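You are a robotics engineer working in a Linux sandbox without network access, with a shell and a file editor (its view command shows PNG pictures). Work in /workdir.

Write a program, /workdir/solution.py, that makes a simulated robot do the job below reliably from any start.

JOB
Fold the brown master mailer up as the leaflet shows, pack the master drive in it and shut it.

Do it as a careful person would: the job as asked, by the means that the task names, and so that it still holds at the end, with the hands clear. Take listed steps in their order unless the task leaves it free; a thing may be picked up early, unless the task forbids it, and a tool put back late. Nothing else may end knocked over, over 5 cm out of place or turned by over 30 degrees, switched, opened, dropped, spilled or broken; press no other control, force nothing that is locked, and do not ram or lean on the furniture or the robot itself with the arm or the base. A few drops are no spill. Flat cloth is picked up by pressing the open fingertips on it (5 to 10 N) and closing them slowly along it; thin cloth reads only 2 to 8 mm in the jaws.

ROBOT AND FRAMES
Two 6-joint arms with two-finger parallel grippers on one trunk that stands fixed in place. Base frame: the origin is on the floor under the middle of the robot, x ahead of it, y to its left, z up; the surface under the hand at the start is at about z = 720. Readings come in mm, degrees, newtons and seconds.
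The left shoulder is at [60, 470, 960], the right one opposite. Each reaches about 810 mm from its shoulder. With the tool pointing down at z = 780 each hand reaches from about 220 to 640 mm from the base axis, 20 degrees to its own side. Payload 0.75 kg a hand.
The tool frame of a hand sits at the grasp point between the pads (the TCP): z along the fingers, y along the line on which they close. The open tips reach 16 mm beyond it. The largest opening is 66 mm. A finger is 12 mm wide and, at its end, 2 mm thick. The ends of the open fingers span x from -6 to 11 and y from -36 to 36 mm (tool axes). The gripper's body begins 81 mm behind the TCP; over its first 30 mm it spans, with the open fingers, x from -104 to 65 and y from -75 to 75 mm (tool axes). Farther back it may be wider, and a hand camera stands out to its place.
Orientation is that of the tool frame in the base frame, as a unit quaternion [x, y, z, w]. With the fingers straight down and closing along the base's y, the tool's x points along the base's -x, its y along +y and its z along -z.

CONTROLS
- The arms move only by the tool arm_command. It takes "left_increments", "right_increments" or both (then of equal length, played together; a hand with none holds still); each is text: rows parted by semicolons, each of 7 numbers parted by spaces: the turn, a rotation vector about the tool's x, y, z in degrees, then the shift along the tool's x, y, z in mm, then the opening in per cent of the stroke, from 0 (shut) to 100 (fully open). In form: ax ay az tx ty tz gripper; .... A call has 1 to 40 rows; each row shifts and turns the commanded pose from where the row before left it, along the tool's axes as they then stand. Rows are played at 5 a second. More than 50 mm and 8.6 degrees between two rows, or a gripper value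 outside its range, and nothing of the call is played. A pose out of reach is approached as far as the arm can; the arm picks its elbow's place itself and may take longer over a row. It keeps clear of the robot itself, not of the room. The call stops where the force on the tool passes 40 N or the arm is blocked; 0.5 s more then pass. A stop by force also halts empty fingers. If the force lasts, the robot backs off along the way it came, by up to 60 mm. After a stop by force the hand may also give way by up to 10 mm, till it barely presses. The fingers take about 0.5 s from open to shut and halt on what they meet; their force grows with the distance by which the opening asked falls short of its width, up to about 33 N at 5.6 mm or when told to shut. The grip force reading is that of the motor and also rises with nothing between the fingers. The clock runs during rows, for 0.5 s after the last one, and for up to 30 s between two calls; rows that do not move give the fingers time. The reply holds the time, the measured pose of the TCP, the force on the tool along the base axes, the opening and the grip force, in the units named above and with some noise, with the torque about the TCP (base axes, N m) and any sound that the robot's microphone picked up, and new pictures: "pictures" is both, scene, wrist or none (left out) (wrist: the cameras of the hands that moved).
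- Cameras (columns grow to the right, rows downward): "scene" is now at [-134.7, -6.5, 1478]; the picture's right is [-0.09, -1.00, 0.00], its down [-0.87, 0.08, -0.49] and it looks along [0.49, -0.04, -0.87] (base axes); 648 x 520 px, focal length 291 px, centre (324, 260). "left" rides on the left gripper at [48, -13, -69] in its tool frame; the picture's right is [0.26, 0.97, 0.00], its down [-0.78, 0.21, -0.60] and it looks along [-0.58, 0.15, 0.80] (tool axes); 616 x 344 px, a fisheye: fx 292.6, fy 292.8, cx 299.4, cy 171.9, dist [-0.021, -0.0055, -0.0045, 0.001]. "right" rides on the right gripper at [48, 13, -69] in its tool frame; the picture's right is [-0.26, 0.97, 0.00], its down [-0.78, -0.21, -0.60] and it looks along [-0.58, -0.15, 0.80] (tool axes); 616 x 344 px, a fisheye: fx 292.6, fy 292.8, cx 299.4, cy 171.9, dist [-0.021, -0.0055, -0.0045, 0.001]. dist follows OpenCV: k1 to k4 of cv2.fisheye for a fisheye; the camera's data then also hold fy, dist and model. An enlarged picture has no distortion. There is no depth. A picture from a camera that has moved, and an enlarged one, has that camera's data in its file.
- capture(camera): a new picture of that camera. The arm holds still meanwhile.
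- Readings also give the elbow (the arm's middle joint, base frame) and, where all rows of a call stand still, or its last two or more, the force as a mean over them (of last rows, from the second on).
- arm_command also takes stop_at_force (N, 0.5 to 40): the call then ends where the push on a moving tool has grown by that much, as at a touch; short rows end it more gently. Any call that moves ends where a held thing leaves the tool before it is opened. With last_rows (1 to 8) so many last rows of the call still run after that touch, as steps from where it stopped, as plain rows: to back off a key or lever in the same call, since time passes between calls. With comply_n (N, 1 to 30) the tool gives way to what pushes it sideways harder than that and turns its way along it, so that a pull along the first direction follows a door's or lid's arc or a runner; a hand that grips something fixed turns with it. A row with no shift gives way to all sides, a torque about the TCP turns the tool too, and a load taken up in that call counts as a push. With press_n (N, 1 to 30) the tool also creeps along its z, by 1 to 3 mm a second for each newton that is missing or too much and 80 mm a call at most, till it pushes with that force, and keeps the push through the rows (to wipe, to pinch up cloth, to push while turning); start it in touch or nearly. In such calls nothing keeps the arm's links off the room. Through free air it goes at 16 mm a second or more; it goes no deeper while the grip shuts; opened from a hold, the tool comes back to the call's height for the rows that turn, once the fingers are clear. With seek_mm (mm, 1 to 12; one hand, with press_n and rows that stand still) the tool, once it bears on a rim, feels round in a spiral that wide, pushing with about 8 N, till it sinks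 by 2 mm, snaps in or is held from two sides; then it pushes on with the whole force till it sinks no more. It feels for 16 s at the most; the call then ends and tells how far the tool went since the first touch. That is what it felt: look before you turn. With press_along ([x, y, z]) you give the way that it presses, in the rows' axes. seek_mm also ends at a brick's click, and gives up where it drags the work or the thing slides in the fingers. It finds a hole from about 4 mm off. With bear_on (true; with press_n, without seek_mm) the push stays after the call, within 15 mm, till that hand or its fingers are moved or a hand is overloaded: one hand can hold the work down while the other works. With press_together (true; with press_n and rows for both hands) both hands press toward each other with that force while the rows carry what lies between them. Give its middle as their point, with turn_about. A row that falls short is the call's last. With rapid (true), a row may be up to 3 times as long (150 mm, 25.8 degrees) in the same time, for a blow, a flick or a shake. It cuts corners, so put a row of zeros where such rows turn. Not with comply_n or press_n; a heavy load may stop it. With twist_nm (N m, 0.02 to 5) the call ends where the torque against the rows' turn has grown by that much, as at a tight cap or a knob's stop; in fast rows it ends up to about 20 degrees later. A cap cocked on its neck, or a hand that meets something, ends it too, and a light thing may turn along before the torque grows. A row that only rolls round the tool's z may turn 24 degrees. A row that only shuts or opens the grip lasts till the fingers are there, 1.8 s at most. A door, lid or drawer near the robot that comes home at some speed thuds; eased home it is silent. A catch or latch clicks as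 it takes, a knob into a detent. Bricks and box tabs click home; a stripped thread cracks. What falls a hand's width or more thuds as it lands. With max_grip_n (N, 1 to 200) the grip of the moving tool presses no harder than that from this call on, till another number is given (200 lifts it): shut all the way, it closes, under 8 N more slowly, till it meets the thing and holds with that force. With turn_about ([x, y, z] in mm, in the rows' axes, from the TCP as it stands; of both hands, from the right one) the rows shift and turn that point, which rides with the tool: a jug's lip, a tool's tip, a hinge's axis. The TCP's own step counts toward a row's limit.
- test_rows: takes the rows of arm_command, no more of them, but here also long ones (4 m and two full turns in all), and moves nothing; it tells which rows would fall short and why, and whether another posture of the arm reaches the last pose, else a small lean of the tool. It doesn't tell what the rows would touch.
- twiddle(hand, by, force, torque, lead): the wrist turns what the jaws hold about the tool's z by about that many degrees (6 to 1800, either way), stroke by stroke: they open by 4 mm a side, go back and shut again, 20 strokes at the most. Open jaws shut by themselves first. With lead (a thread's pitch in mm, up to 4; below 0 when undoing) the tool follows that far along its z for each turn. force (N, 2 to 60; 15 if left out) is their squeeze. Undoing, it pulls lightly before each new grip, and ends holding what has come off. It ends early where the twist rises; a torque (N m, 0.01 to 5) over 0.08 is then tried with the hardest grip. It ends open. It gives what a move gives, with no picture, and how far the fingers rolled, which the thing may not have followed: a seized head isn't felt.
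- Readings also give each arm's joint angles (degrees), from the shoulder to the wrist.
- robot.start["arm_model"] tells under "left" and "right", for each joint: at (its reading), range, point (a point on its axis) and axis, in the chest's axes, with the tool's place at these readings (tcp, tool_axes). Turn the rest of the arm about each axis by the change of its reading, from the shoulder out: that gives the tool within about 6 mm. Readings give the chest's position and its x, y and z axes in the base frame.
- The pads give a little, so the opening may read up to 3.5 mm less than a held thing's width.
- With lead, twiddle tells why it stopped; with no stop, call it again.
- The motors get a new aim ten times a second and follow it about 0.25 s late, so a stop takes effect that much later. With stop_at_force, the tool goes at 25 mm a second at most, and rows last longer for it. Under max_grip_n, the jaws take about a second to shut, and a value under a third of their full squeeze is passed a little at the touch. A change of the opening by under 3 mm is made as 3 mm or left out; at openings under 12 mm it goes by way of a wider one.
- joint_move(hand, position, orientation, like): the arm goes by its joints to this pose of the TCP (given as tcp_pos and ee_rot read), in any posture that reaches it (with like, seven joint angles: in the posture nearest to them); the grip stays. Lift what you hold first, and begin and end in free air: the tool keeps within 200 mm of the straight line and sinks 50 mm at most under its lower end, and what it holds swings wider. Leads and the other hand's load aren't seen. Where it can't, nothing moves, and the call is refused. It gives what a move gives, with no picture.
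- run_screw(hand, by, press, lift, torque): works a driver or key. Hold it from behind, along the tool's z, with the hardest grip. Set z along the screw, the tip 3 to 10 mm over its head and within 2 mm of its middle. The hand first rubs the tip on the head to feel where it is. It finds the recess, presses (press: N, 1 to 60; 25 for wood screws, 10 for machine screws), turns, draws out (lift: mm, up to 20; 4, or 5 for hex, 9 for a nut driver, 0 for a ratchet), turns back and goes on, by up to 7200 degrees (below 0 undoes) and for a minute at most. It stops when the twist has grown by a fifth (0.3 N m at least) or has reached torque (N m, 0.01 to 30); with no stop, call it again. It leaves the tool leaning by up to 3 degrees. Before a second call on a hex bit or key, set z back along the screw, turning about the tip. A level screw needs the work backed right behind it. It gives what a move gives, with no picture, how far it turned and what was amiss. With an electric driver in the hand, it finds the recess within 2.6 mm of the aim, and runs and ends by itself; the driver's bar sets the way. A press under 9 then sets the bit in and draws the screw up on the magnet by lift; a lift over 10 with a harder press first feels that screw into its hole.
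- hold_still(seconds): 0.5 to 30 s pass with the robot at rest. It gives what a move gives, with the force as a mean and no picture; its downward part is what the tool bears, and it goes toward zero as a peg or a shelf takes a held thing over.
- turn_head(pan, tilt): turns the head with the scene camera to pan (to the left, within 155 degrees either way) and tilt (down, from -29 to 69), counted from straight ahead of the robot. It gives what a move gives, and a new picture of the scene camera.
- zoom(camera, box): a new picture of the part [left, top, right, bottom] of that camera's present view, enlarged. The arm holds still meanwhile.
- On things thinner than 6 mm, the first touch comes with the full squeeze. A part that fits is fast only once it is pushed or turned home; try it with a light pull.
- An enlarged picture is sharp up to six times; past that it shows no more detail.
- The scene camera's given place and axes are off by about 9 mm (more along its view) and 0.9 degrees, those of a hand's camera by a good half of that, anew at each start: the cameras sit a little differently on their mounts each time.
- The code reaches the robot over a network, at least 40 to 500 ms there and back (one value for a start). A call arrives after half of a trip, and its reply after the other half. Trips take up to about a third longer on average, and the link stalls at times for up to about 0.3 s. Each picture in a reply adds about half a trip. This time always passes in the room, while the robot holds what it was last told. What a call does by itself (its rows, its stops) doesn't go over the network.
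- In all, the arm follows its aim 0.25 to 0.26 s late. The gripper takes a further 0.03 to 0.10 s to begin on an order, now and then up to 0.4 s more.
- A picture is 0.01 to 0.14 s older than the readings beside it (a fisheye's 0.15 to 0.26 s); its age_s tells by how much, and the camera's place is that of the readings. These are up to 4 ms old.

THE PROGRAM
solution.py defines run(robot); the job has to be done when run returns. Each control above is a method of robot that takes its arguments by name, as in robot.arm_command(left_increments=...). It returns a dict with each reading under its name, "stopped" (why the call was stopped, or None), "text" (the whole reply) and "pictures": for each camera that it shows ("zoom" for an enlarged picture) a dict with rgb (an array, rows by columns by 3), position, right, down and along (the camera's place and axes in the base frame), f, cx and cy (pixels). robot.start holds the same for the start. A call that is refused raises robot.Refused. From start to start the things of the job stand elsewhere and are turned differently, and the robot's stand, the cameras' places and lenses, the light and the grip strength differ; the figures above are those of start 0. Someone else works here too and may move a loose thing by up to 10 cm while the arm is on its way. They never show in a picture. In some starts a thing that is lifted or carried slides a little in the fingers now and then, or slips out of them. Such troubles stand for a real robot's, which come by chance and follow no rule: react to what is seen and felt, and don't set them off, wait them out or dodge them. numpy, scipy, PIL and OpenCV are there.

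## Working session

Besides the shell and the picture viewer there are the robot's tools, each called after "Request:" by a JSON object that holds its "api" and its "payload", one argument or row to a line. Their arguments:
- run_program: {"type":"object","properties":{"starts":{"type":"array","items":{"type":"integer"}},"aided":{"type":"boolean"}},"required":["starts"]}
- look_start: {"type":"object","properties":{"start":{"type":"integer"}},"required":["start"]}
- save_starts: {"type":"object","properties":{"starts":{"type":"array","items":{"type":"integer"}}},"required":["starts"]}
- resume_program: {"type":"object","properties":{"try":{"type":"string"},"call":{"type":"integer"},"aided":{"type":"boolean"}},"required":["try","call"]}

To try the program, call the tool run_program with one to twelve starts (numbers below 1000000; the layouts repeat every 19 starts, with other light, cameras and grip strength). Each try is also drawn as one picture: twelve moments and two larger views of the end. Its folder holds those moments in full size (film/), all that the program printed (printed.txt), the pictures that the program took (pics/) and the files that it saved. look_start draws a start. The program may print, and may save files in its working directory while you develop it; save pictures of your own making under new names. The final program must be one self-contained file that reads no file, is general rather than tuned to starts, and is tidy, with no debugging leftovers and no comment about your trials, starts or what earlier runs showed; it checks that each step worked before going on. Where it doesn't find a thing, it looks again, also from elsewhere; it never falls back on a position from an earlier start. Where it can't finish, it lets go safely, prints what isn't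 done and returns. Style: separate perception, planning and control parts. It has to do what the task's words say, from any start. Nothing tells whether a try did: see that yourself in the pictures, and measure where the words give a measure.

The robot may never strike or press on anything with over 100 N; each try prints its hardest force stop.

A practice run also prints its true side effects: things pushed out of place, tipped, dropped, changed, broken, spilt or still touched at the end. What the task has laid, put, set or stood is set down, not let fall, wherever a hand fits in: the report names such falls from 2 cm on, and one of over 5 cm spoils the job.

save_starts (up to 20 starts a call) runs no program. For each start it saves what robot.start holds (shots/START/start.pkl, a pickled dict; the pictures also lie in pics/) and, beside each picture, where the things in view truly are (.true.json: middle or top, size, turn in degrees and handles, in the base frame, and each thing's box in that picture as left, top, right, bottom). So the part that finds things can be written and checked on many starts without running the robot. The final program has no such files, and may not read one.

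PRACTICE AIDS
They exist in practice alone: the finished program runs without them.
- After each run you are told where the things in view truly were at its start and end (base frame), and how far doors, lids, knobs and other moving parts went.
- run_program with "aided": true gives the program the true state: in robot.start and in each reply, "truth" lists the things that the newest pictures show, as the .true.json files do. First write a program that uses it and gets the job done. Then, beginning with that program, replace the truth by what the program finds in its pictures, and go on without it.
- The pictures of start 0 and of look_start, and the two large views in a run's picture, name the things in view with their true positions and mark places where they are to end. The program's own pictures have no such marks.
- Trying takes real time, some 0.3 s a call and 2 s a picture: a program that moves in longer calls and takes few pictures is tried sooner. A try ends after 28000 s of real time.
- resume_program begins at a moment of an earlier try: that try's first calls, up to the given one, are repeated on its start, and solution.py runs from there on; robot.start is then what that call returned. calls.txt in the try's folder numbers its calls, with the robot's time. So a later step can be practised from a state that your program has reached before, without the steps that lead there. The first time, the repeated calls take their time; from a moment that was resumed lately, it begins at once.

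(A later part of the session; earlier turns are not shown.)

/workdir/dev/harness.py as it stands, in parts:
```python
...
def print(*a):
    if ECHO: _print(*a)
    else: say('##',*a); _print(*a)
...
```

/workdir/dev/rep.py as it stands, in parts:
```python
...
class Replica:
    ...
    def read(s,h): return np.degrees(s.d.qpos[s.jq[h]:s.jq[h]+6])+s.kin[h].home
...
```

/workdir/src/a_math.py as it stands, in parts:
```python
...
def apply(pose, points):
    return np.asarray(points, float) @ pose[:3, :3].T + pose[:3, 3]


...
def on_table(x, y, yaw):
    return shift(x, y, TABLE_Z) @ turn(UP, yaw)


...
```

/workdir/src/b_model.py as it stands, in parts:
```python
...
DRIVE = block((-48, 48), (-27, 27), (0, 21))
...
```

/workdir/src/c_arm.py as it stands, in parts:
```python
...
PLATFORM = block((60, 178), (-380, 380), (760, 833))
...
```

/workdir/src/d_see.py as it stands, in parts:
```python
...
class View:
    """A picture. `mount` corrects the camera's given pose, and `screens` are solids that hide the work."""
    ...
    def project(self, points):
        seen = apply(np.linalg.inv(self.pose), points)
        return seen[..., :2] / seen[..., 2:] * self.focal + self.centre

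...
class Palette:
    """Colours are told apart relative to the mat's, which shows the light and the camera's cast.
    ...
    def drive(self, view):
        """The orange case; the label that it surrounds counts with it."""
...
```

```bash
cd /workdir; cut -c1-220 runs/039_start20/out.txt
```

```text
1 1 join (373 127 -123) 
2 2 join 
3 4 withdraw |l -128 -157 240 e 0 0 0 F 0 -4 -0 o66 |r 359 156 241 e 0 0 1 F 3 -1 -1 o66 
4 6 turn 
7 13 get_bearings |l 1 -61 101 e 0 1 1 F 0 2 -1 o66 |r 219 78 100 e 0 -1 0 F -3 0 0 o66 
9 15 get_bearings |l -49 49 55 e -2 0 -0 F 1 5 -1 o66 |r 137 170 55 e 0 2 -0 F -6 2 -2 o66 
11 20 get_bearings |l -16 -37 100 e 0 1 0 F -1 -4 1 o66 |r 203 104 101 e 1 1 1 F 4 0 1 o66 
13 25 get_bearings |l 1 -61 91 e 1 1 1 F 0 3 0 o66 |r 218 78 89 e -1 0 -1 F 0 0 -2 o66 
15 28 get_bearings |l 0 -62 100 e 0 1 -0 F 0 -3 2 o66 |r 218 78 99 e -1 0 -1 F 4 -2 2 o66 
17 32 get_bearings |l -48 49 100 e 0 -1 -0 F 0 3 -2 o66 |r 138 168 100 e 0 0 -0 F -3 2 -2 o66 
19 34 get_bearings |l -64 75 80 e 0 0 0 F 0 4 -1 o66 |r 120 193 79 e -1 0 -1 F -3 2 -1 o66 
21 36 get_bearings |l -72 69 69 e 0 0 -1 F 0 0 2 o66 |r 129 199 69 e 0 0 -1 F -3 0 0 o66 
23 41 withdraw |l -130 -157 240 e -1 0 0 F 0 -2 -1 o66 |r 360 157 240 e 1 1 -0 F 4 -1 -0 o66 
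   cal 14 [-0.2  0.4  0.  -0.  -0.1  4.6 -0.1  0.1 -0.1  0.5 -1.1 -0.1  7.2  9.7 -0.3 -1. ] [] 2.1s
   cal 15 [-0.1  0.3 -0.1 -0.  -0.1  4.6 -0.2  0.  -0.   0.4 -1.2 -0.   8.   8.9 -0.4 -1. ] [] 2.0s
   see 24 sh 0.94 d(1.7 1.0 0.6)  0.2s
   see 25 sh 0.95 d(1.7 0.9 0.6)  0.2s
   drive 248.3 -167.3 -57 ([246.0, -168.0, 730.0], -58.0, 0)
   drive 248.3 -167.4 -57 ([246.0, -168.0, 730.0], -58.0, 0)
30 53 carry_drive |r 315 54 115 e 1 -1 -1 F 0 -1 -1 o66 
31 54 carry_drive |r 315 54 53 e 0 0 2 F 1 -1 -1 o66 
   drive 248.4 -167.6 -58 ([246.0, -168.0, 730.0], -58.0, 0)
33 58 carry_drive |r 315 54 7 e 1 0 1 F -1 0 -2 o50 
34 62 carry_drive |r 164 245 18 e 3 0 -2 F -4 2 -0 o50 
35 63 carry_drive |r 161 247 6 e 0 1 0 F -5 2 -8 o50 
36 66 carry_drive |r 162 247 68 e 1 2 -0 F 1 0 2 o50 
37 70 withdraw |r 361 157 240 e 2 0 0 F 3 -1 1 o66 
   drive 493.0 -142.1 85 ([489.0, -143.0, 730.0], 89.0, 0)
## laying the blank out: the drive is still in the way
40 74 free_hands |l -140 -163 288 e 0 1 0 F 0 -1 3 o66 
41 76 free_hands |l -199 -163 346 e 1 1 -1 F -2 3 1 o66 
42 78 free_hands |r 370 165 291 e 0 1 3 F 0 1 2 o66 
43 81 free_hands |r 430 164 350 e 0 0 2 F 0 1 2 o66 
44 82 withdraw |l -127 -156 240 e 1 1 0 F 1 -2 -1 o66 |r 359 155 242 e 0 -2 2 F 0 0 -2 o66 
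   see 45 sh 0.95 d(1.7 0.9 0.6)  0.2s
   drive 492.9 -142.1 85 ([489.0, -143.0, 730.0], 89.0, 0)
   drive 493.0 -142.1 85 ([489.0, -143.0, 730.0], 89.0, 0)
50 91 carry_drive |r 161 247 116 e 0 1 -0 F -5 1 -1 o66 
51 92 carry_drive |r 161 247 51 e 0 1 -0 F 1 0 -1 o66 
   drive 495.9 -142.9 90 ([489.0, -143.0, 730.0], 89.0, 0)
53 96 carry_drive |r 160 247 6 e -1 1 0 F -7 3 -3 o51 
54 97 carry_drive |r 162 247 18 e 0 1 -2 F 6 -2 4 o51 
55 99 carry_drive |r 163 245 6 e 2 0 0 F -7 3 -9 o51 
56 101 carry_drive |r 160 246 68 e -1 1 -0 F 1 0 2 o50 
57 107 withdraw |r 359 156 240 e -1 0 0 F 3 -1 -1 o65 
   drive 493.1 -142.3 -86 ([487.0, -144.0, 730.0], -87.0, 0)
60 112 feel_card |l -124 2 73 e 0 2 -1 F 0 3 -0 o0 |r 126 0 74 e -1 -2 0 F -3 0 -2 o0 
   see 61 sh 0.90 d(1.4 0.7 0.6)  0.2s
62 114 feel_card |l -122 0 18 e 1 0 -0 F 0 3 -1 o0 |r 129 0 18 e 2 -2 -1 F -3 0 -2 o0 
63 116 feel_card (374 128 -123) |l -121 -1 1 e 1 0 -2 F 0 2 -8 o0 |r 127 0 4 e -1 -3 1 F -3 -1 -13 o0 
64 119 drag (338 120 -107) |l -112 -60 2 e -3 3 -1 F 0 -3 1 o0 |r 129 2 4 e -1 -8 1 F 5 1 -3 o0 
65 121 drag (339 119 -106) |l -111 -61 8 e 0 0 -0 F -1 -2 2 o0 |r 133 7 5 e 4 0 -3 F 3 -1 3 o0 
66 122 drag |l -111 -63 71 e 0 -2 -2 F -1 0 2 o0 |r 131 9 73 e 2 2 -0 F 0 0 3 o0 
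   see 67 sh 0.95 d(2.0 1.0 0.7)  0.2s
68 124 feel_card |l -122 -1 72 e 1 -1 -2 F 0 3 -1 o0 |r 127 2 76 e 0 0 2 F -3 1 0 o0 
   see 69 sh 0.93 d(1.8 1.1 0.6)  0.2s
70 126 feel_card |l -123 -2 18 e 0 -1 -0 F 0 2 -1 o0 |r 128 0 19 e 1 -2 1 F -3 1 -2 o0 
71 128 feel_card |l -122 -1 1 e 0 1 -2 F 0 1 -13 o0 |r 126 1 4 e -1 -2 1 F -4 1 -12 o0 
72 131 drag (326 119 -100) |l -122 -34 2 e -3 3 -1 F 0 -4 0 o0 |r 126 1 4 e 0 -5 1 F -3 3 -3 o0 
73 133 drag (325 119 -99) |l -121 -35 7 e -1 0 -2 F 0 -1 3 o0 |r 126 5 8 e -1 -1 -0 F 4 -2 3 o0 
74 134 drag |l -120 -36 73 e 0 -1 -0 F 0 0 3 o0 |r 127 6 73 e 0 0 -0 F 0 1 3 o0 
   see 75 sh 0.94 d(2.0 0.6 0.6)  0.2s
76 136 feel_card |l -124 -2 73 e -1 -1 -0 F 0 2 -0 o0 |r 127 1 74 e 0 -1 0 F 2 -1 2 o0 
   see 77 sh 0.93 d(1.8 0.5 0.6)  0.2s
78 138 feel_card |l -124 -1 20 e -1 0 1 F 1 2 -2 o0 |r 127 0 18 e 0 -2 -0 F -3 1 -2 o0 
79 140 feel_card (326 121 -99) |l -122 0 2 e -1 1 -2 F -1 0 -4 o0 |r 127 1 4 e -2 -1 1 F -4 0 -14 o0 
80 143 drag (322 122 -98) |l -121 -24 2 e -3 4 -1 F 0 -4 -0 o0 |r 127 1 4 e -2 -5 1 F -2 2 -10 o0 
81 145 drag |l -119 -28 7 e 0 0 -1 F -1 -2 2 o0 |r 129 4 8 e 0 -1 -0 F 3 -1 4 o0 
82 146 drag |l -120 -29 71 e -1 -1 -2 F 0 1 2 o0 |r 130 5 74 e 0 0 0 F 0 -1 2 o0 
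   see 83 sh 0.93 d(2.1 0.2 0.7)  0.2s
## laying the blank out: the blank does not follow the fingers
84 149 free_hands |l -138 -30 120 e -1 0 -0 F -1 1 2 o0 
85 151 free_hands |l -197 -30 180 e 0 1 0 F 0 -1 2 o0 
86 153 free_hands |r 148 6 120 e 0 -1 -0 F 4 -2 2 o0 
87 156 free_hands |r 209 6 179 e 1 -2 -1 F 3 -2 1 o0 
88 158 withdraw |l -195 -36 241 e 0 2 1 F -1 -1 3 o66 |r 379 38 240 e -1 0 -0 F 3 -2 -0 o66 
   see 89 sh 0.94 d(2.7 0.3 0.8)  0.2s
   drive 493.1 -142.3 -86 ([487.0, -144.0, 730.0], -87.0, 0)
92 163 feel_card |l -122 1 74 e 0 2 0 F -1 -1 -2 o0 |r 127 0 72 e -1 -2 -1 F -3 1 -1 o0 
   see 93 sh 0.94 d(1.9 0.1 0.6)  0.2s
94 164 feel_card |l -122 0 17 e 1 1 -2 F 0 1 -2 o0 |r 128 -1 17 e 0 -2 -1 F -2 1 -1 o0 
95 166 feel_card (323 123 -98) |l -122 -2 2 e -1 0 -2 F 2 2 -10 o0 |r 127 0 4 e -2 -2 1 F -1 0 -12 o0 
96 169 drag (320 124 -96) |l -120 -21 2 e -2 2 -1 F 0 -4 1 o0 |r 127 -1 4 e -4 -5 1 F 1 -1 -9 o0 
97 171 drag (320 122 -96) |l -119 -23 8 e 0 0 -1 F 0 -2 3 o0 |r 131 3 6 e 1 -1 -3 F 3 -2 3 o0 
98 173 drag |l -119 -23 71 e -1 0 -2 F 0 1 3 o0 |r 129 5 74 e 0 1 0 F 0 1 2 o0 
   see 99 sh 0.91 d(2.1 0.3 0.7)  0.2s
100 174 feel_card |l -124 -1 71 e -2 0 -2 F 0 2 -1 o0 |r 127 2 73 e 0 0 -1 F -3 2 -0 o0 
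   see 101 sh 0.93 d(2.0 0.3 0.7)  0.2s
102 176 feel_card |l -125 0 19 e -3 1 0 F 2 3 -2 o0 |r 127 -1 18 e 0 -2 -1 F -2 2 -2 o0 
103 178 feel_card (321 124 -96) |l -123 -2 2 e -2 1 -2 F 2 3 -11 o0 |r 126 0 4 e -3 -1 1 F 0 0 -10 o0 
104 181 drag (315 122 -94) |l -123 -10 2 e -2 4 -2 F 1 -4 0 o0 |r 127 0 4 e -2 -4 1 F 5 -2 -3 o0 
105 183 drag (314 120 -93) |l -123 -12 8 e -1 0 -0 F -1 -1 2 o0 |r 129 1 7 e 1 -2 -1 F 4 -2 3 o0 
106 184 drag |l -122 -10 74 e 0 1 1 F 1 0 2 o0 |r 127 2 74 e 0 -1 0 F -1 0 3 o0 
   see 107 sh 0.92 d(1.8 0.3 0.6)  0.2s
108 187 feel_card |l -76 171 74 e -1 0 0 F 1 3 -1 o0 |r 74 173 73 e -1 0 -1 F -5 5 -2 o0 
   see 109 sh 0.90 d(2.4 0.3 0.8)  0.2s
110 189 feel_card |l -75 172 20 e 0 0 1 F 1 3 -1 o0 |r 73 172 19 e -2 -1 0 F -5 5 -3 o0 
111 191 feel_card (314 121 -93) |l -75 172 1 e 0 0 -2 F 1 3 -8 o0 |r 74 172 4 e -2 -1 1 F -3 3 -13 o0 
112 193 lay_out |l -76 173 63 e -1 2 -1 F -1 -3 3 o0 |r 76 172 62 e 1 -1 -2 F 5 -4 2 o0 
   cal 15 [ 0.   0.2 -0.1 -0.  -0.1  4.7 -0.4  0.1  0.   0.5 -1.2 -0.1  7.9  8.  -0.6 -0.9] [-0.   0.2 -0.2  0.2  0.   0.3 -0.   0.3 -0.1  0.2 -0.4 -0.4] 2.5s
   see 113 sh 0.87 d(3.3 0.7 0.6)  0.2s
   see 114 sh 0.88 d(3.3 0.6 0.6)  0.2s
115 200 pry_wing |l -127 177 102 e -1 2 2 F 1 -1 2 o66 |r 59 168 102 e -1 -3 -2 F 6 -5 1 o0 
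   see 116 sh 0.91 d(3.2 0.4 0.6)  0.2s
117 202 hold |r 57 169 21 e -2 -2 -0 F -3 3 -2 o0 
118 205 hold (316 122 -93) |r 58 168 6 e -4 -1 3 F -1 1 -21 o0 
   see 119 sh 0.89 d(3.1 0.4 0.7)  0.2s
120 207 pry_wing |l -126 174 14 e 0 -1 -1 F 1 2 -1 o66 
121 209 pry_wing |l -125 176 -1 e 0 1 0 F 2 6 -8 o66 
122 216 pry_wing (317 123 -94) lw=8 |l -124 172 -0 e 0 -1 -1 F 0 1 -1 o66 |r 58 168 6 e -4 -1 2 F -2 0 -26 o0 
123 221 pry_wing (318 124 -94) lw=70 |l -89 168 25 e 7 -5 -2 F 4 6 1 o66 |r 58 168 6 e -3 0 3 F -3 1 -23 o0 
124 222 pry_wing lw=34 |l -133 173 30 e 0 2 0 F -2 -4 2 o66 
   see 125 sh 0.83 d(2.9 0.4 0.7) lw 31/34 0.3s
126 230 back_wall |l -129 142 13 e 0 1 1 F 0 0 -1 o66 
127 233 unhold |r 60 167 24 e -2 -2 0 F 5 -3 3 o0 
128 235 hold (317 124 -94) |r 65 -33 19 e -1 -4 -2 F 3 -1 3 o0 
129 238 hold (319 127 -94) |r 65 -34 6 e -4 -4 3 F -6 2 -26 o0 
   see 130 sh 0.87 d(2.2 -0.0 0.2)  0.2s
131 240 back_wall |l -94 142 3 e 0 1 0 F 0 3 -2 o66 
132 243 back_wall (321 126 -95) B=4 lw=37 |l -89 140 15 e -1 2 -1 F -1 3 -0 o2 
133 250 back_wall (320 127 -95) B=48 lid=2 lw=31 |l -90 106 68 e -4 2 -3 F 2 0 3 o2 
134 252 unhold (319 124 -95) |r 67 -32 21 e 0 -4 -3 F 3 -1 3 o0 
   see 135 sh 0.88 d(1.4 1.4 0.3) lid 7/1 0.2s
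136 255 slide (381 118 -90 t1) |l -90 107 70 e 0 0 -1 F 1 3 -2 o2 |r 65 -27 22 e 0 0 -2 F -3 2 -2 o0 
   see 137 sh 0.85 d(0.9 1.0 0.3) B 50/47 0.2s
138 259 hold (382 118 -90 t1) |r 78 -97 19 e 0 -1 -2 F 3 -2 3 o0 
139 262 hold (383 119 -90 t1) |r 78 -98 3 e -1 -1 -0 F 1 0 -28 o0 
140 269 crease_back (355 118 -92) lbe=-9 lid=26 lw=-31 |l -91 12 45 e -6 9 5 F 8 5 -21 o3 
141 278 hold (354 118 -93) lbe=-33 lid=19 
142 286 crease_back (383 118 -90) B=82 lbe=-15 lid=-4 lw=1 |l -91 70 85 e -3 5 -1 F 1 -4 3 o2 
143 288 unhold (382 115 -91) |r 75 -95 22 e -1 -1 -1 F 3 -1 3 o0 
   see 144 sh 0.76 d(0.2 0.9 0.3)  0.2s
145 290 hold (381 115 -91 t1) rbe=-15 |r 72 -71 21 e 1 0 -0 F -3 1 -3 o0 
146 293 hold (382 116 -91 t1) F=2 |r 71 -71 4 e 0 0 0 F -5 3 -28 o0 
147 298 crease_front (343 118 -90 t56) F=55 B=76 ro=4 rt=-7 ri=-5 |l -92 -9 157 e -6 8 -4 F 5 -6 8 o2 
148 300 hold 
149 303 crease_front (373 117 -91 t22) F=22 rt=-1 ri=-1 |l -91 45 126 e -5 4 -2 F 3 1 -1 o2 
150 305 crease_front |l -134 41 142 e 0 2 -1 F 0 -3 3 o40 
151 308 crease_front (382 117 -91) ro=1 |r 74 -70 16 e 1 0 -1 F 2 -2 5 o0 
152 310 crease_front |r 136 -59 71 e -1 -1 1 F 3 -2 3 o0 
   see 153 sh 0.62 d(1.0 1.8 0.6) F 21/22 0.2s
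154 315 front_wall |l -98 -48 129 e 0 1 -1 F -2 -3 1 o66 |r 134 -19 71 e -2 -2 1 F -2 2 -1 o0 
   see 155 sh 0.55 d(1.4 1.8 0.8)  0.2s
156 316 hold |r 111 10 21 e -1 -2 -0 F -3 3 -2 o0 
157 319 hold rt=0 |r 110 11 2 e -2 -1 -1 F -3 3 -25 o0 
   see 158 sh 0.50 d(1.2 1.2 0.8)  0.2s
159 323 front_wall |l 69 -115 8 e 2 3 3 F 0 0 -1 o66 
160 327 front_wall F=141 lfe=-5 rfe=-6 |l 74 -26 29 e 8 -2 5 F 3 9 -14 o47 
161 336 hold (383 117 -91) F=144 lfe=-18 rfe=-18 
162 340 front_wall F=85 lfe=-6 rfe=-6 |l 68 -72 99 e 1 1 0 F 0 0 1 o66 
163 342 unhold |r 111 10 22 e 0 -2 -1 F 2 -2 3 o0 
164 344 front_wall |l -102 -74 128 e 2 2 -1 F -3 -3 -0 o66 
   see 165 sh 0.47 d(1.2 0.4 1.0) F 100/85 lfe -8/-6 rfe -10/-6 0.2s
166 351 steady |l -187 -33 130 e 1 0 0 F 0 0 -2 o0 |r 91 -65 114 e -2 0 2 F 0 0 2 o41 
   see 167 sh 0.52 d(1.5 0.4 0.9)  0.2s
168 355 steady (377 118 -91) F=90 |r 44 -52 32 e 1 -3 -2 F -3 0 -8 o2 
   see 169 sh 0.62 d(1.2 0.6 0.8)  0.2s
170 357 ears |l -109 -92 26 e 1 -2 -1 F 0 1 -2 o0 
171 362 ears (378 117 -92) B=81 lfe=159 |l -56 -37 26 e -7 7 -1 F 5 -1 -3 o0 
172 366 ears lfe=84 |l -159 -6 83 e 1 0 -2 F 0 1 2 o0 
   see 173 sh 0.62 d(0.8 1.5 0.7) lfe 83/84 0.3s
174 368 ears |l -113 91 27 e -1 2 -0 F 0 3 -2 o0 
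175 373 ears (377 118 -91) B=73 lbe=164 |l -51 47 27 e -2 3 0 F 1 3 -2 o0 
176 376 ears lbe=86 |l -159 1 84 e 0 0 -1 F 0 0 2 o0 
   see 177 sh 0.59 d(1.2 1.2 0.8) B 77/73 lbe 84/86 0.3s
178 380 let_go F=86 |r 91 -60 112 e -2 -1 -0 F 5 -2 2 o36 
179 386 steady |l -88 -65 112 e 0 2 -0 F -1 -3 2 o41 |r 191 -27 130 e -1 -1 0 F 4 -2 1 o0 
   see 180 sh 0.56 d(2.1 1.2 1.0)  0.2s
181 390 steady (378 117 -90) F=89 |l -39 -57 32 e 0 -1 -2 F 0 0 -7 o2 
   see 182 sh 0.60 d(2.0 0.4 1.1)  0.2s
183 393 ears |r 115 -90 25 e -1 -4 -2 F -2 1 -3 o0 
184 398 ears (380 119 -89) rfe=157 |r 60 -34 27 e 6 10 -0 F -6 0 -3 o0 
185 401 ears rfe=83 |r 164 -3 84 e -1 0 -1 F 2 -2 2 o0 
   see 186 sh 0.75 d(1.8 0.2 0.9) rfe 83/83 0.2s
187 403 ears rbe=-13 |r 113 91 28 e 0 0 1 F -3 3 -2 o0 
188 409 ears B=72 rbe=161 |r 55 53 29 e 5 10 2 F -3 4 -3 o0 
189 412 ears rbe=84 |r 163 4 83 e 2 0 -2 F 3 -3 4 o0 
   see 190 sh 0.77 d(1.9 0.4 0.9) B 75/72 rbe 84/84 0.2s
191 414 side_wall |r 92 126 84 e -4 -4 0 F -2 4 -2 o0 
192 416 side_wall (379 119 -89) B=92 lid=-0 |r 96 69 110 e 0 -1 -0 F 3 -6 3 o0 
193 418 side_wall (380 119 -89) B=88 |r 169 96 103 e -1 -2 -1 F 2 -5 3 o0 
   see 194 sh 0.85 d(1.2 0.5 0.6) B 91/88 0.2s
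195 421 side_wall |r 208 -10 8 e -2 -4 -1 F -2 2 -2 o0 
196 422 side_wall (381 121 -90 t10) F=88 lo=6 lt=2 li=2 |l -42 -58 45 e 0 2 0 F -2 -3 2 o2 
197 424 side_wall (383 123 -89 t10) |r 189 -6 9 e 4 2 -0 F -5 1 -1 o0 
198 426 side_wall (381 120 -90) F=89 B=87 lo=1 ro=16 rt=9 ri=8 |l -38 -57 32 e -2 2 -2 F 5 2 -7 o2 |r 182 -5 13 e 2 0 -3 F -1 0 4 o0 
199 434 side_wall (381 119 -89) B=85 rbe=90 rfe=89 ro=88 rt=94 ri=52 |r 63 -13 32 e 5 -4 -7 F 7 -1 -0 o46 
200 436 slide (378 42 -90 t1) ro=86 rt=87 ri=39 |l -39 -57 33 e -1 2 -1 F 2 1 -1 o2 |r 55 -11 42 e -4 -2 3 F 5 -1 2 o46 
201 437 side_wall (378 42 -90) |l -39 -57 32 e -1 1 -2 F 2 2 -5 o2 
202 441 side_wall (374 38 -91) ro=89 rt=95 ri=66 |r 82 -10 33 e -7 -5 1 F 8 -2 3 o16 
203 444 side_wall (375 39 -90) ro=90 rt=79 ri=87 |r 83 -10 34 e -8 -3 4 F -4 3 -5 o18 
204 447 side_wall (377 40 -90) ri=100 |r 87 -10 33 e -4 -1 3 F -5 3 -4 o13 heard: click, click
205 451 side_wall B=88 |r 153 -33 102 e -1 1 1 F 4 -1 2 o30 
   see 206 sh 0.40 d(-1.4 1.5 0.7) ro 89/90 rt 90/80 ri 90/99 0.2s
   see 208 sh 0.24 d(-4.3 87.3 -71.7) B 99/88 lid -12/-1 ro 14/90 rt 13/80 ri 13/99 0.2s
## rolling the right side wall in: the mailer is not clearly seen
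209 455 free_hands (376 40 -90) |l -62 -56 79 e -1 0 -0 F -3 -2 2 o26 
210 457 free_hands |l -120 -56 139 e 1 1 -1 F -3 -3 1 o26 
211 460 free_hands |r 139 -55 144 e -1 -1 -1 F 0 1 2 o54 
212 462 free_hands (377 40 -90) |r 199 -55 205 e -1 -1 -0 F 5 -1 0 o54 
213 466 withdraw (376 40 -90) |l -281 -69 239 e -1 -1 -1 F -1 -3 0 o66 |r 300 -66 241 e -1 -1 1 F 2 -2 -1 o66 
214 470 steady |l -90 -67 112 e 0 1 0 F 2 1 -1 o40 |r 188 -29 129 e -2 0 -1 F -2 2 -1 o0 
   see 215 sh 0.49 d(-0.6 1.4 0.6)  0.2s
216 474 steady (378 39 -90) |l -42 -57 31 e -1 0 -3 F 0 0 -5 o2 
   see 217 sh 0.40 d(-0.9 1.2 0.7)  0.2s
   see 219 sh 0.12 d(5.5 96.8 -69.2) B 102/88 lid -13/-1 0.3s
## rolling the right side wall in: the mailer is not clearly seen
220 478 free_hands |l -62 -56 78 e 0 1 -1 F -3 -3 2 o26 
221 480 free_hands |l -122 -56 139 e 0 0 -1 F -3 -3 2 o26 
222 482 free_hands |r 215 -34 171 e 0 -2 -2 F 0 0 2 o0 
223 484 free_hands (377 39 -90) |r 274 -31 233 e -1 1 -0 F 1 0 2 o0 
224 488 withdraw (378 39 -90) |l -281 -67 240 e 0 -1 -0 F 0 -3 1 o66 |r 299 -70 237 e 0 -1 -3 F 1 -3 -0 o66 
225 492 steady |l -91 -67 112 e 0 0 0 F 2 2 -1 o40 |r 187 -29 130 e -1 1 -0 F 0 0 -0 o0 
   see 226 sh 0.49 d(-0.6 1.1 0.5)  0.2s
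227 496 steady (378 39 -89) |l -41 -57 33 e 0 -1 -1 F 2 0 -9 o2 
   see 228 sh 0.41 d(-0.7 1.1 0.6)  0.2s
   see 230 sh 0.14 d(9.4 94.0 -68.1) B 102/88 lid -13/-1 0.2s
## rolling the right side wall in: the mailer is not clearly seen
231 501 free_hands |l -62 -55 79 e 1 1 -1 F -2 -2 3 o26 
232 503 free_hands |l -122 -56 139 e 0 0 -0 F -1 -2 3 o26 
233 505 free_hands |r 213 -34 171 e 0 -3 -3 F 0 0 2 o0 
234 507 free_hands |r 272 -30 234 e -1 0 1 F 0 0 2 o0 
235 511 withdraw |l -282 -66 239 e 0 -1 -1 F -2 -3 -1 o66 |r 299 -72 240 e 1 -1 -0 F 1 -3 -1 o66 
## Not done: rolling the right side wall in, rolling the left side wall in, folding the left wing, folding the right wing, folding the tuck flap, packing the drive, shutting the lid
```

```bash
cd /workdir; for s in 19 36; do echo == $s; grep -E "see |##|reach|drive " runs/039_start$s/out.txt | cut -c1-260; done
```

```text
== 19
   see 24 sh 0.98 d(-5.6 -0.6 0.1)  0.2s
   see 25 sh 0.98 d(-5.5 -0.6 0.1)  0.2s
   drive 385.4 -252.8 -6 ([388.0, -261.0, 730.0], -3.0, 0)
   drive 385.4 -252.8 -6 ([388.0, -261.0, 730.0], -3.0, 0)
30 56 carry_drive |r 279 -60 117 e 1 1 1 F 0 1 -2 o66 
31 58 carry_drive |r 279 -63 52 e 1 -1 1 F 0 -1 -2 o66 
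   drive 385.6 -254.7 -4 ([388.0, -261.0, 730.0], -3.0, 0)
33 61 carry_drive |r 280 -63 6 e 2 -1 0 F -1 4 -4 o49 
34 65 carry_drive |r 278 59 19 e 1 -1 -1 F 0 4 1 o49 
35 67 carry_drive |r 278 62 6 e 1 2 -0 F 1 1 -5 o49 
36 69 carry_drive |r 278 61 69 e 1 0 1 F 0 0 2 o50 
   drive 490.1 -192.4 86 ([497.0, -200.0, 730.0], -88.0, 0)
   see 41 sh 0.95 d(-5.1 -0.6 0.0)  0.2s
   see 47 sh 0.92 d(-5.6 -2.3 -0.0)  0.2s
   see 49 sh 0.87 d(-5.0 -2.2 -0.0)  0.2s
   see 55 sh 0.87 d(-5.3 -2.7 0.0)  0.2s
   see 57 sh 0.88 d(-5.2 -2.9 -0.1)  0.2s
   see 61 sh 0.86 d(-5.4 -1.1 -0.1)  0.2s
   see 62 sh 0.86 d(-5.4 -1.1 -0.1)  0.2s
   see 64 sh 0.90 d(-5.3 -1.1 -0.1)  0.2s
   see 67 sh 0.83 d(-6.0 -1.1 0.1)  0.2s
   see 73 sh 0.85 d(-5.9 -0.9 -0.1) lw 24/29 0.3s
   see 78 sh 0.96 d(-6.6 -1.1 -0.2)  0.2s
   see 83 sh 0.83 d(-5.5 -1.4 -0.7)  0.3s
   see 85 sh 0.70 d(-5.9 -1.4 -0.4) B 50/45 0.2s
   see 92 sh 0.75 d(-4.9 -1.5 -0.5)  0.2s
   see 101 sh 0.61 d(-5.2 -2.0 -0.5) F 22/22 0.3s
   see 103 sh 0.58 d(-4.1 -1.1 -0.5)  0.3s
   see 106 sh 0.51 d(-4.2 -1.4 -0.6)  0.2s
   see 113 sh 0.43 d(-3.8 -2.7 -0.5) F 85/86 lfe -8/-8 rfe -6/-8 0.3s
   see 115 sh 0.44 d(-3.7 -2.8 -0.5) F 84/86 lfe -8/-8 rfe -6/-8 0.2s
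   see 117 sh 0.46 d(-5.5 -3.2 -0.5)  0.2s
   see 119 sh 0.53 d(-5.4 -3.3 -0.5)  0.2s
   see 123 sh 0.57 d(-4.5 -3.8 -0.9) B 83/87 lid -1/-7 lfe 83/85 0.2s
   see 127 sh 0.55 d(-5.8 -3.9 -1.0) lid -4/-7 lbe 84/83 0.3s
   see 130 sh 0.57 d(-4.5 -2.9 -0.8) lid -2/-7 0.2s
   see 132 sh 0.57 d(-4.4 -2.5 -0.8) lid -2/-7 0.3s
   see 136 sh 0.58 d(-4.1 -1.6 -0.7) lid -4/-7 rfe 83/91 0.2s
   see 140 sh 0.58 d(-4.2 -1.4 -0.8) rbe 87/86 0.3s
   see 144 sh 0.64 d(-3.9 -0.9 -0.9) B 89/88 0.2s
155 370 side_wall B=88 |r 84 -9 35 e -67 27 -67 F -2 2 -1 o15 right hand out of reach, approached as far as the arm can: row 1 (row 1: the arm can't take that pose from this posture; short by 0.0 mm and 3.0 degrees)
## rolling the right side wall in: a move was stopped (out of reach)
   see 163 sh 0.44 d(-3.9 -2.9 -1.1) lid -3/-7 0.2s
   see 165 sh 0.45 d(-3.9 -2.8 -1.1) lid -3/-7 0.2s
   see 167 sh 0.42 d(-4.2 -4.3 -1.1) B 84/88 lid -1/-7 0.2s
   see 169 sh 0.20 d(-5.9 109.7 -59.9)  0.2s
## rolling the right side wall in: the mailer is not clearly seen
   see 176 sh 0.45 d(-4.3 -3.4 -1.2) B 85/88 lid -3/-7 0.2s
   see 178 sh 0.47 d(-4.3 -3.1 -1.1) lid -4/-7 0.2s
   see 180 sh 0.42 d(-4.3 -4.8 -1.3) B 83/88 lid -1/-7 0.2s
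   see 182 sh 0.19 d(-4.9 112.3 -59.8)  0.2s
## rolling the right side wall in: the mailer is not clearly seen
## Not done: rolling the right side wall in, rolling the left side wall in, folding the left wing, folding the right wing, folding the tuck flap, packing the drive, shutting the lid
== 36
   see 24 sh 1.00 d(2.4 3.0 0.5)  0.2s
   see 25 sh 1.00 d(2.4 3.0 0.5)  0.2s
   drive 390.6 -75.9 36 ([384.0, -76.0, 730.0], 39.0, 0)
   drive 390.5 -75.9 36 ([384.0, -76.0, 730.0], 39.0, 0)
30 51 carry_drive |r 153 270 115 e -2 -4 -1 F -5 1 -1 o66 
31 52 carry_drive |r 155 271 50 e 1 -3 -1 F 1 0 -0 o66 
   drive 392.3 -76.8 39 ([384.0, -76.0, 730.0], 39.0, 0)
33 55 carry_drive |r 155 272 4 e 0 -2 -2 F -2 0 -5 o50 
34 58 carry_drive |r 124 372 19 e 4 -1 -1 F -6 2 0 o50 
35 60 carry_drive |r 121 373 4 e 1 1 -2 F -7 1 -4 o50 
36 62 carry_drive |r 121 374 67 e 1 2 -1 F 2 0 2 o50 
   drive 490.0 -100.2 88 ([485.0, -100.0, 730.0], -89.0, 0)
   see 41 sh 0.99 d(2.4 3.1 0.6)  0.2s
   see 47 sh 0.85 d(3.3 2.4 0.6)  0.2s
   see 49 sh 0.90 d(2.9 2.0 0.3)  0.2s
   see 55 sh 0.92 d(3.3 2.6 0.7)  0.2s
   see 57 sh 0.92 d(3.7 2.4 0.8)  0.2s
   see 61 sh 0.85 d(3.9 3.8 0.7)  0.2s
   see 62 sh 0.86 d(3.8 3.8 0.7)  0.2s
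   see 64 sh 0.89 d(3.6 3.5 0.7)  0.2s
   see 67 sh 0.84 d(3.7 3.5 0.8)  0.2s
   see 73 sh 0.86 d(3.4 3.8 0.8) lw 28/33 0.2s
77 149 hold (308 128 -93) |r 66 -24 6 e -3 1 3 F -5 1 -17 o0 right hand out of reach, approached as far as the arm can: row 8 (row 8: the arm would meet the robot's body; short by 6.0 mm and 1.0 degrees)
## raising the back wall: a move was stopped (out of reach)
   see 85 sh 0.90 d(3.8 3.8 0.6)  0.2s
   see 87 sh 0.88 d(3.5 3.7 0.6)  0.3s
   see 90 sh 0.84 d(3.5 3.8 0.7)  0.2s
94 194 hold (309 132 -93) |r 66 -26 6 e -3 -1 3 F -6 2 -21 o0 right hand out of reach, approached as far as the arm can: row 9 (row 9: the arm would meet the robot's body; short by 5.0 mm and 1.0 degrees)
## raising the back wall: a move was stopped (out of reach)
   see 102 sh 0.90 d(4.1 3.7 0.6)  0.2s
   see 104 sh 0.90 d(3.9 3.6 0.7)  0.2s
   see 107 sh 0.85 d(3.4 3.6 0.7)  0.2s
   see 112 sh 0.89 d(2.3 3.4 0.2)  0.2s
   see 117 sh 0.76 d(1.8 4.7 0.3) lid 4/0 0.2s
   see 119 sh 0.74 d(1.3 4.0 0.4) B 51/47 0.3s
   see 126 sh 0.73 d(1.0 4.3 0.4) lid -5/-8 0.2s
   see 135 sh 0.59 d(1.4 4.8 0.8) F 20/22 0.3s
   see 137 sh 0.52 d(2.5 4.5 1.1)  0.2s
   see 140 sh 0.44 d(1.9 4.1 1.0)  0.2s
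   see 142 sh 0.43 d(2.1 4.1 1.1)  0.2s
   see 149 sh 0.41 d(2.5 3.8 1.1) F 83/85 B 84/80 lid -11/-6 lfe -5/-6 rfe -11/-6 0.3s
   see 151 sh 0.41 d(2.3 3.9 1.1) F 84/85 B 84/80 lid -12/-6 lfe -6/-6 rfe -11/-6 0.3s
   see 153 sh 0.50 d(3.0 4.2 1.3) B 83/80 lid -10/-6 0.2s
   see 155 sh 0.55 d(1.7 4.4 1.0)  0.2s
   see 159 sh 0.60 d(2.1 4.7 0.9) lfe 83/91 0.2s
   see 163 sh 0.60 d(2.5 4.3 1.0) lbe 84/85 0.2s
   see 166 sh 0.58 d(3.3 4.6 1.2)  0.2s
   see 168 sh 0.68 d(3.4 3.8 1.3)  0.2s
   see 172 sh 0.80 d(3.2 3.5 1.1) rfe 83/90 0.2s
   see 176 sh 0.82 d(2.7 3.7 0.9) rbe 83/82 0.2s
   see 180 sh 0.74 d(2.1 3.7 0.5) B 89/88 0.3s
   see 191 sh 0.36 d(-0.2 5.9 0.9) ro 88/90 rt 90/79 ri 90/100 0.2s
   see 193 sh 0.36 d(-0.3 6.0 0.9) ro 88/90 rt 90/79 ri 90/100 0.3s
   see 196 sh 0.61 d(-0.1 4.7 0.6)  0.2s
   see 198 sh 0.62 d(-0.1 4.7 0.5)  0.2s
   see 208 sh 0.31 d(-1.1 5.0 0.0) lo 92/90 lt 90/80 li 90/99 0.3s
   see 210 sh 0.23 d(-19.0 32.0 -16.2) lo 90/90 lt 90/80 li 90/99 0.3s
## rolling the left side wall in: the mailer is not clearly seen
   see 217 sh 0.34 d(-0.5 4.7 0.6)  0.2s
   see 219 sh 0.12 d(19.6 100.6 63.8)  0.2s
## rolling the left side wall in: the mailer is not clearly seen
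   see 226 sh 0.34 d(-0.5 4.9 0.5)  0.3s
   see 228 sh 0.12 d(19.8 101.5 63.7)  0.2s
## rolling the left side wall in: the mailer is not clearly seen
## Not done: rolling the left side wall in, folding the left wing, folding the right wing, folding the tuck flap, packing the drive, shutting the lid
```

```bash
cd /workdir; for s in 24 28 34; do echo == $s; grep -E "see |##|reach|drive |cal " runs/039_start$s/out.txt | cut -c1-200; done
```

```text
== 24
   cal 15 [ -0.3   0.   -0.1   0.1   0.1  -2.6   1.1   0.3   0.1  -2.2  -0.8   5.2   2.2 -17.1  -0.3  -3. ] [] 2.3s
   cal 15 [ -0.4   0.   -0.1   0.3   0.1  -2.6   1.1   0.2   0.   -2.4  -0.7   5.4   3.2 -17.1  -0.3  -3.3] [] 2.4s
   see 24 sh 0.92 d(-2.1 1.3 -0.3)  0.2s
   see 25 sh 0.92 d(-2.1 1.3 -0.3)  0.2s
   drive 386.0 -242.7 8 ([391.0, -248.0, 730.0], 13.0, 0)
   drive 386.0 -243.0 8 ([391.0, -248.0, 730.0], 13.0, 0)
30 54 carry_drive |r 234 -66 117 e 1 -1 1 F -1 3 -1 o66 
31 55 carry_drive |r 234 -66 51 e 1 -2 0 F 0 0 -1 o66 
   drive 392.3 -243.1 10 ([391.0, -248.0, 730.0], 13.0, 0)
## laying the blank out: the drive has moved
   see 38 sh 0.92 d(-2.1 1.3 -0.3)  0.2s
   drive 386.0 -242.7 8 ([391.0, -248.0, 730.0], 13.0, 0)
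   drive 386.0 -242.7 8 ([391.0, -248.0, 730.0], 13.0, 0)
43 72 carry_drive |r 233 -63 118 e 0 1 2 F 0 2 -0 o66 
44 74 carry_drive |r 234 -64 51 e 1 0 0 F -1 -1 -1 o66 
   drive 392.3 -242.7 10 ([391.0, -248.0, 730.0], 13.0, 0)
## laying the blank out: the drive has moved
   see 51 sh 0.91 d(-2.1 1.3 -0.3)  0.2s
   drive 386.0 -242.7 8 ([391.0, -248.0, 730.0], 13.0, 0)
   drive 386.0 -242.7 8 ([391.0, -248.0, 730.0], 13.0, 0)
56 91 carry_drive |r 234 -64 117 e 1 0 1 F 0 2 -0 o66 
57 92 carry_drive |r 233 -66 50 e 0 -1 -1 F 0 -1 -2 o66 
   drive 392.3 -243.0 10 ([391.0, -248.0, 730.0], 13.0, 0)
## laying the blank out: the drive has moved
## Not done: laying the blank out, raising the back wall, raising the front wall, folding the left ears in, folding the right ears in, rolling the right side wall in, rolling the left side wall in, fo
== 28
   cal 15 [-0.9  0.1  0.5  4.2 -2.4 -8.7 -1.4  0.   0.5  1.7  0.7  6.   8.6  3.3 -0.8  1. ] [] 2.5s
   cal 14 [-0.8  0.1  0.5  4.1 -2.5 -8.2 -1.4 -0.2  0.5  1.6  0.8  6.   9.2  3.1 -0.7 -0.5] [] 2.1s
   see 24 sh 0.99 d(5.6 3.3 -0.5)  0.2s
   see 25 sh 0.99 d(5.5 3.3 -0.5)  0.2s
   drive None ([472.0, -147.0, 730.0], -13.0, 0)
## laying the blank out: the drive is not in sight
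   see 33 sh 0.99 d(5.5 3.3 -0.5)  0.2s
   drive None ([472.0, -147.0, 730.0], -13.0, 0)
## laying the blank out: the drive is not in sight
   see 41 sh 0.99 d(5.5 3.3 -0.5)  0.2s
   drive None ([472.0, -147.0, 730.0], -13.0, 0)
## laying the blank out: the drive is not in sight
## Not done: laying the blank out, raising the back wall, raising the front wall, folding the left ears in, folding the right ears in, rolling the right side wall in, rolling the left side wall in, fo
== 34
   cal 10 [ -1.    0.5  -0.8   4.   -0.6   1.6   1.8   0.3  -0.   -6.6   0.5  -5.   -2.2 -14.2  -0.4  -3.4] [] 2.5s
   cal 14 [ -0.7   0.5  -0.9   4.   -0.6   1.6   1.8   0.6  -0.1  -6.8   1.1  -2.8  -3.2 -15.6  -0.6  -4.4] [] 2.1s
   see 24 sh 0.96 d(8.4 0.5 -0.6)  0.2s
   see 25 sh 0.96 d(8.4 0.5 -0.6)  0.2s
   drive 438.6 18.2 47 ([440.0, 25.0, 730.0], 52.0, 0)
   drive 438.6 18.2 46 ([440.0, 25.0, 730.0], 52.0, 0)
30 58 carry_drive |r 270 -17 115 e 0 -1 -1 F -1 7 1 o66 
31 59 carry_drive |r 271 -18 50 e 1 -2 -1 F 0 -1 -1 o66 
   drive 443.2 19.6 51 ([440.0, 25.0, 730.0], 52.0, 0)
## laying the blank out: the drive has moved
## drawing back: the right hand cannot reach [484.  11. 872.]
   see 37 sh 0.95 d(8.4 0.5 -0.6)  0.2s
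   drive 438.6 18.2 46 ([440.0, 25.0, 730.0], 52.0, 0)
   drive 438.6 18.1 46 ([440.0, 25.0, 730.0], 52.0, 0)
42 78 carry_drive |r 270 -19 114 e -1 -3 -2 F -2 6 -0 o66 
43 80 carry_drive |r 269 -19 46 e -1 -3 -5 F -1 3 -0 o66 
   drive 443.2 19.6 51 ([440.0, 25.0, 730.0], 52.0, 0)
## laying the blank out: the drive has moved
## drawing back: the right hand cannot reach [484.  11. 872.]
   see 49 sh 0.95 d(8.4 0.5 -0.6)  0.2s
   drive 438.6 18.1 46 ([440.0, 25.0, 730.0], 52.0, 0)
   drive 438.6 18.2 46 ([440.0, 25.0, 730.0], 52.0, 0)
54 98 carry_drive |r 269 -17 115 e -1 -1 -1 F -2 7 0 o66 
55 100 carry_drive |r 269 -18 49 e -1 -2 -2 F 0 0 -1 o66 
   drive 443.3 19.6 51 ([440.0, 25.0, 730.0], 52.0, 0)
## laying the blank out: the drive has moved
## drawing back: the right hand cannot reach [484.  11. 872.]
## Not done: laying the blank out, raising the back wall, raising the front wall, folding the left ears in, folding the right ears in, rolling the right side wall in, rolling the left side wall in, fo
```

```bash
cd /workdir; cat > dev/dbg.py <<'EOF'
import sys,glob,pickle,numpy as np,cv2
src=''.join(open(f).read() for f in sorted(glob.glob('/workdir/src/[a-g]_*.py')))
exec(compile(src,'sol','exec'))
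np.set_printoptions(precision=1,suppress=True,linewidth=220)
def load(run):
    d=sorted(glob.glob('/workdir/runs/'+run+'*'))[-1]
    return pickle.load(open(d+'/rec.pkl','rb')),pickle.load(open(d+'/looks.pkl','rb'))
def pal(L):
    p=Palette.__new__(Palette); p.__dict__.update(L['pal']); return p
def pic(rec,i): return rec[i][2]['pictures'].get('zoom') or rec[i][2]['pictures']['scene']
def draw(im,view,solids,col):
    for s in solids:
        h=cv2.convexHull(np.round(view.project(s)*16).astype(np.int32)); cv2.polylines(im,[h],True,col,1,cv2.LINE_AA,4)
def evim(e): return np.dstack([np.uint8((np.clip(e,-1,1)+1)*127)]*3)
def grid(ims,n,w=640,name='t'):
    out=[]; h=int(w*.803)
    for im in ims:
        s=min(w/im.shape[1],h/im.shape[0]); im=cv2.resize(im,None,fx=s,fy=s,interpolation=cv2.INTER_AREA if s<1 else cv2.INTER_CUBIC)
        o=np.zeros((h,w,3),np.uint8); o[:min(h,im.shape[0]),:min(w,im.shape[1])]=im[:h,:w]; out.append(o)
    while len(out)%n: out.append(out[0]*0)
    cv2.imwrite('/workdir/pics/%s.png'%name,np.vstack([np.hstack(out[i:i+n]) for i in range(0,len(out),n)])[...,::-1])
def tdrive(r):
    for x in r.get('truth',[]):
        if x['name']=='master drive': return x
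EOF
cat > /tmp/d1.py <<'EOF'
exec(open('/workdir/dev/dbg.py').read())
ims=[]
for run,i in (('039_start24',27),('039_start24',32),('039_start28',27),('039_start34',27),('039_start34',32),('039_start20',39)):
    rec,looks=load(run); L=looks[1]; p=pic(rec,i); v=View(p,L['mount']); P=pal(L)
    e=P.drive(v); im=p['rgb'].copy(); d=tdrive(rec[i][2]); print(d, vars(P))
    T=on_table(*d['centre'][:2],d['yaw']); 
    c=v.project(T[:3,3]).astype(int); c=np.clip(c,(160,130),(488,390))
    ee=evim(e); draw(ee,v,[apply(T,DRIVE)],(255,0,0))
    ims+=[x[c[1]-130:c[1]+130,c[0]-160:c[0]+160] for x in (im,ee)]
grid(ims,4,460)
EOF
python3 /tmp/d1.py
```

```text
{'name': 'master drive', 'centre': [391.0, -248.0, 730.0], 'size': [96.0, 54.0, 21.0], 'yaw': 13.0, 'tilt': 0, 'foot_top_z': [720.0, 741.0]} {'light': np.float32(152.18329), 'warmth': np.float32(0.15141556), 'redness': np.float32(-0.08276947)}
{'name': 'master drive', 'centre': [391.0, -248.0, 730.0], 'size': [96.0, 54.0, 21.0], 'yaw': 13.0, 'tilt': 0, 'foot_top_z': [720.0, 741.0]} {'light': np.float32(152.18329), 'warmth': np.float32(0.15141556), 'redness': np.float32(-0.08276947)}
{'name': 'master drive', 'centre': [472.0, -147.0, 730.0], 'size': [96.0, 54.0, 21.0], 'yaw': -13.0, 'tilt': 0, 'foot_top_z': [720.0, 741.0]} {'light': np.float32(179.74484), 'warmth': np.float32(0.067436025), 'redness': np.float32(-0.11896465)}
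{'name': 'master drive', 'centre': [440.0, 25.0, 730.0], 'size': [96.0, 54.0, 21.0], 'yaw': 52.0, 'tilt': 0, 'foot_top_z': [720.0, 741.0]} {'light': np.float32(118.97602), 'warmth': np.float32(0.050922934), 'redness': np.float32(-0.14112876)}
{'name': 'master drive', 'centre': [440.0, 25.0, 730.0], 'size': [96.0, 54.0, 21.0], 'yaw': 52.0, 'tilt': 0, 'foot_top_z': [720.0, 741.0]} {'light': np.float32(118.97602), 'warmth': np.float32(0.050922934), 'redness': np.float32(-0.14112876)}
{'name': 'master drive', 'centre': [489.0, -143.0, 730.0], 'size': [96.0, 54.0, 21.0], 'yaw': 89.0, 'tilt': 0, 'foot_top_z': [720.0, 741.0]} {'light': np.float32(125.02394), 'warmth': np.float32(0.08857745), 'redness': np.float32(-0.10433991)}
```

View /workdir/pics/t.png

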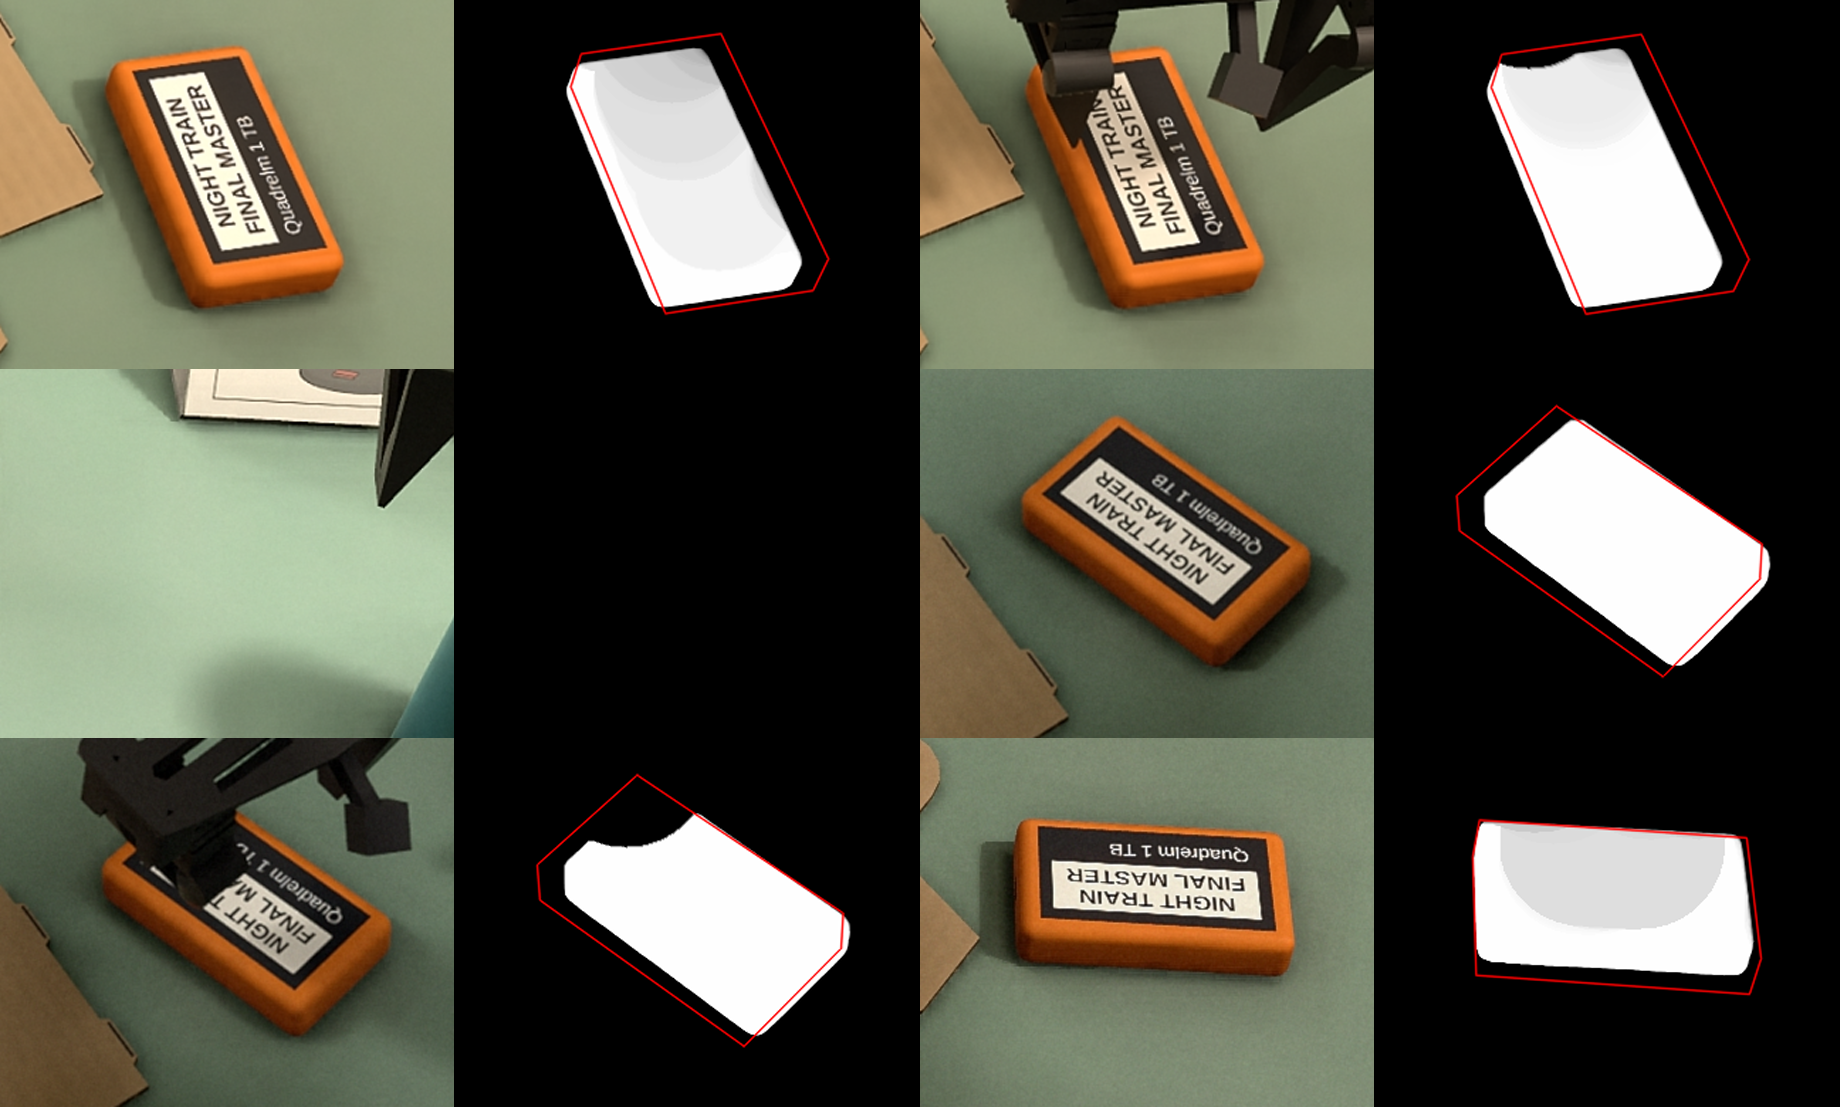

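```bash
cd /workdir; cat > /tmp/d2.py <<'EOF'
exec(open('/workdir/dev/dbg.py').read())
ims=[]
for run,i in (('039_start28',26),('039_start24',26)):
    rec,looks=load(run); L=looks[1]; p=pic(rec,i); v=View(p,L['mount'],[PLATFORM,*L['screens']]); P=pal(L)
    e=P.drive(v); im=p['rgb'].copy(); d=tdrive(rec[i][2])
    T=on_table(*d['centre'][:2],d['yaw']); 
    ee=evim(e); draw(ee,v,[apply(T,DRIVE)],(255,0,0))
    ims+=[im,ee]
grid(ims,2,800)
EOF
python3 /tmp/d2.py
```

```text
(no output)
```

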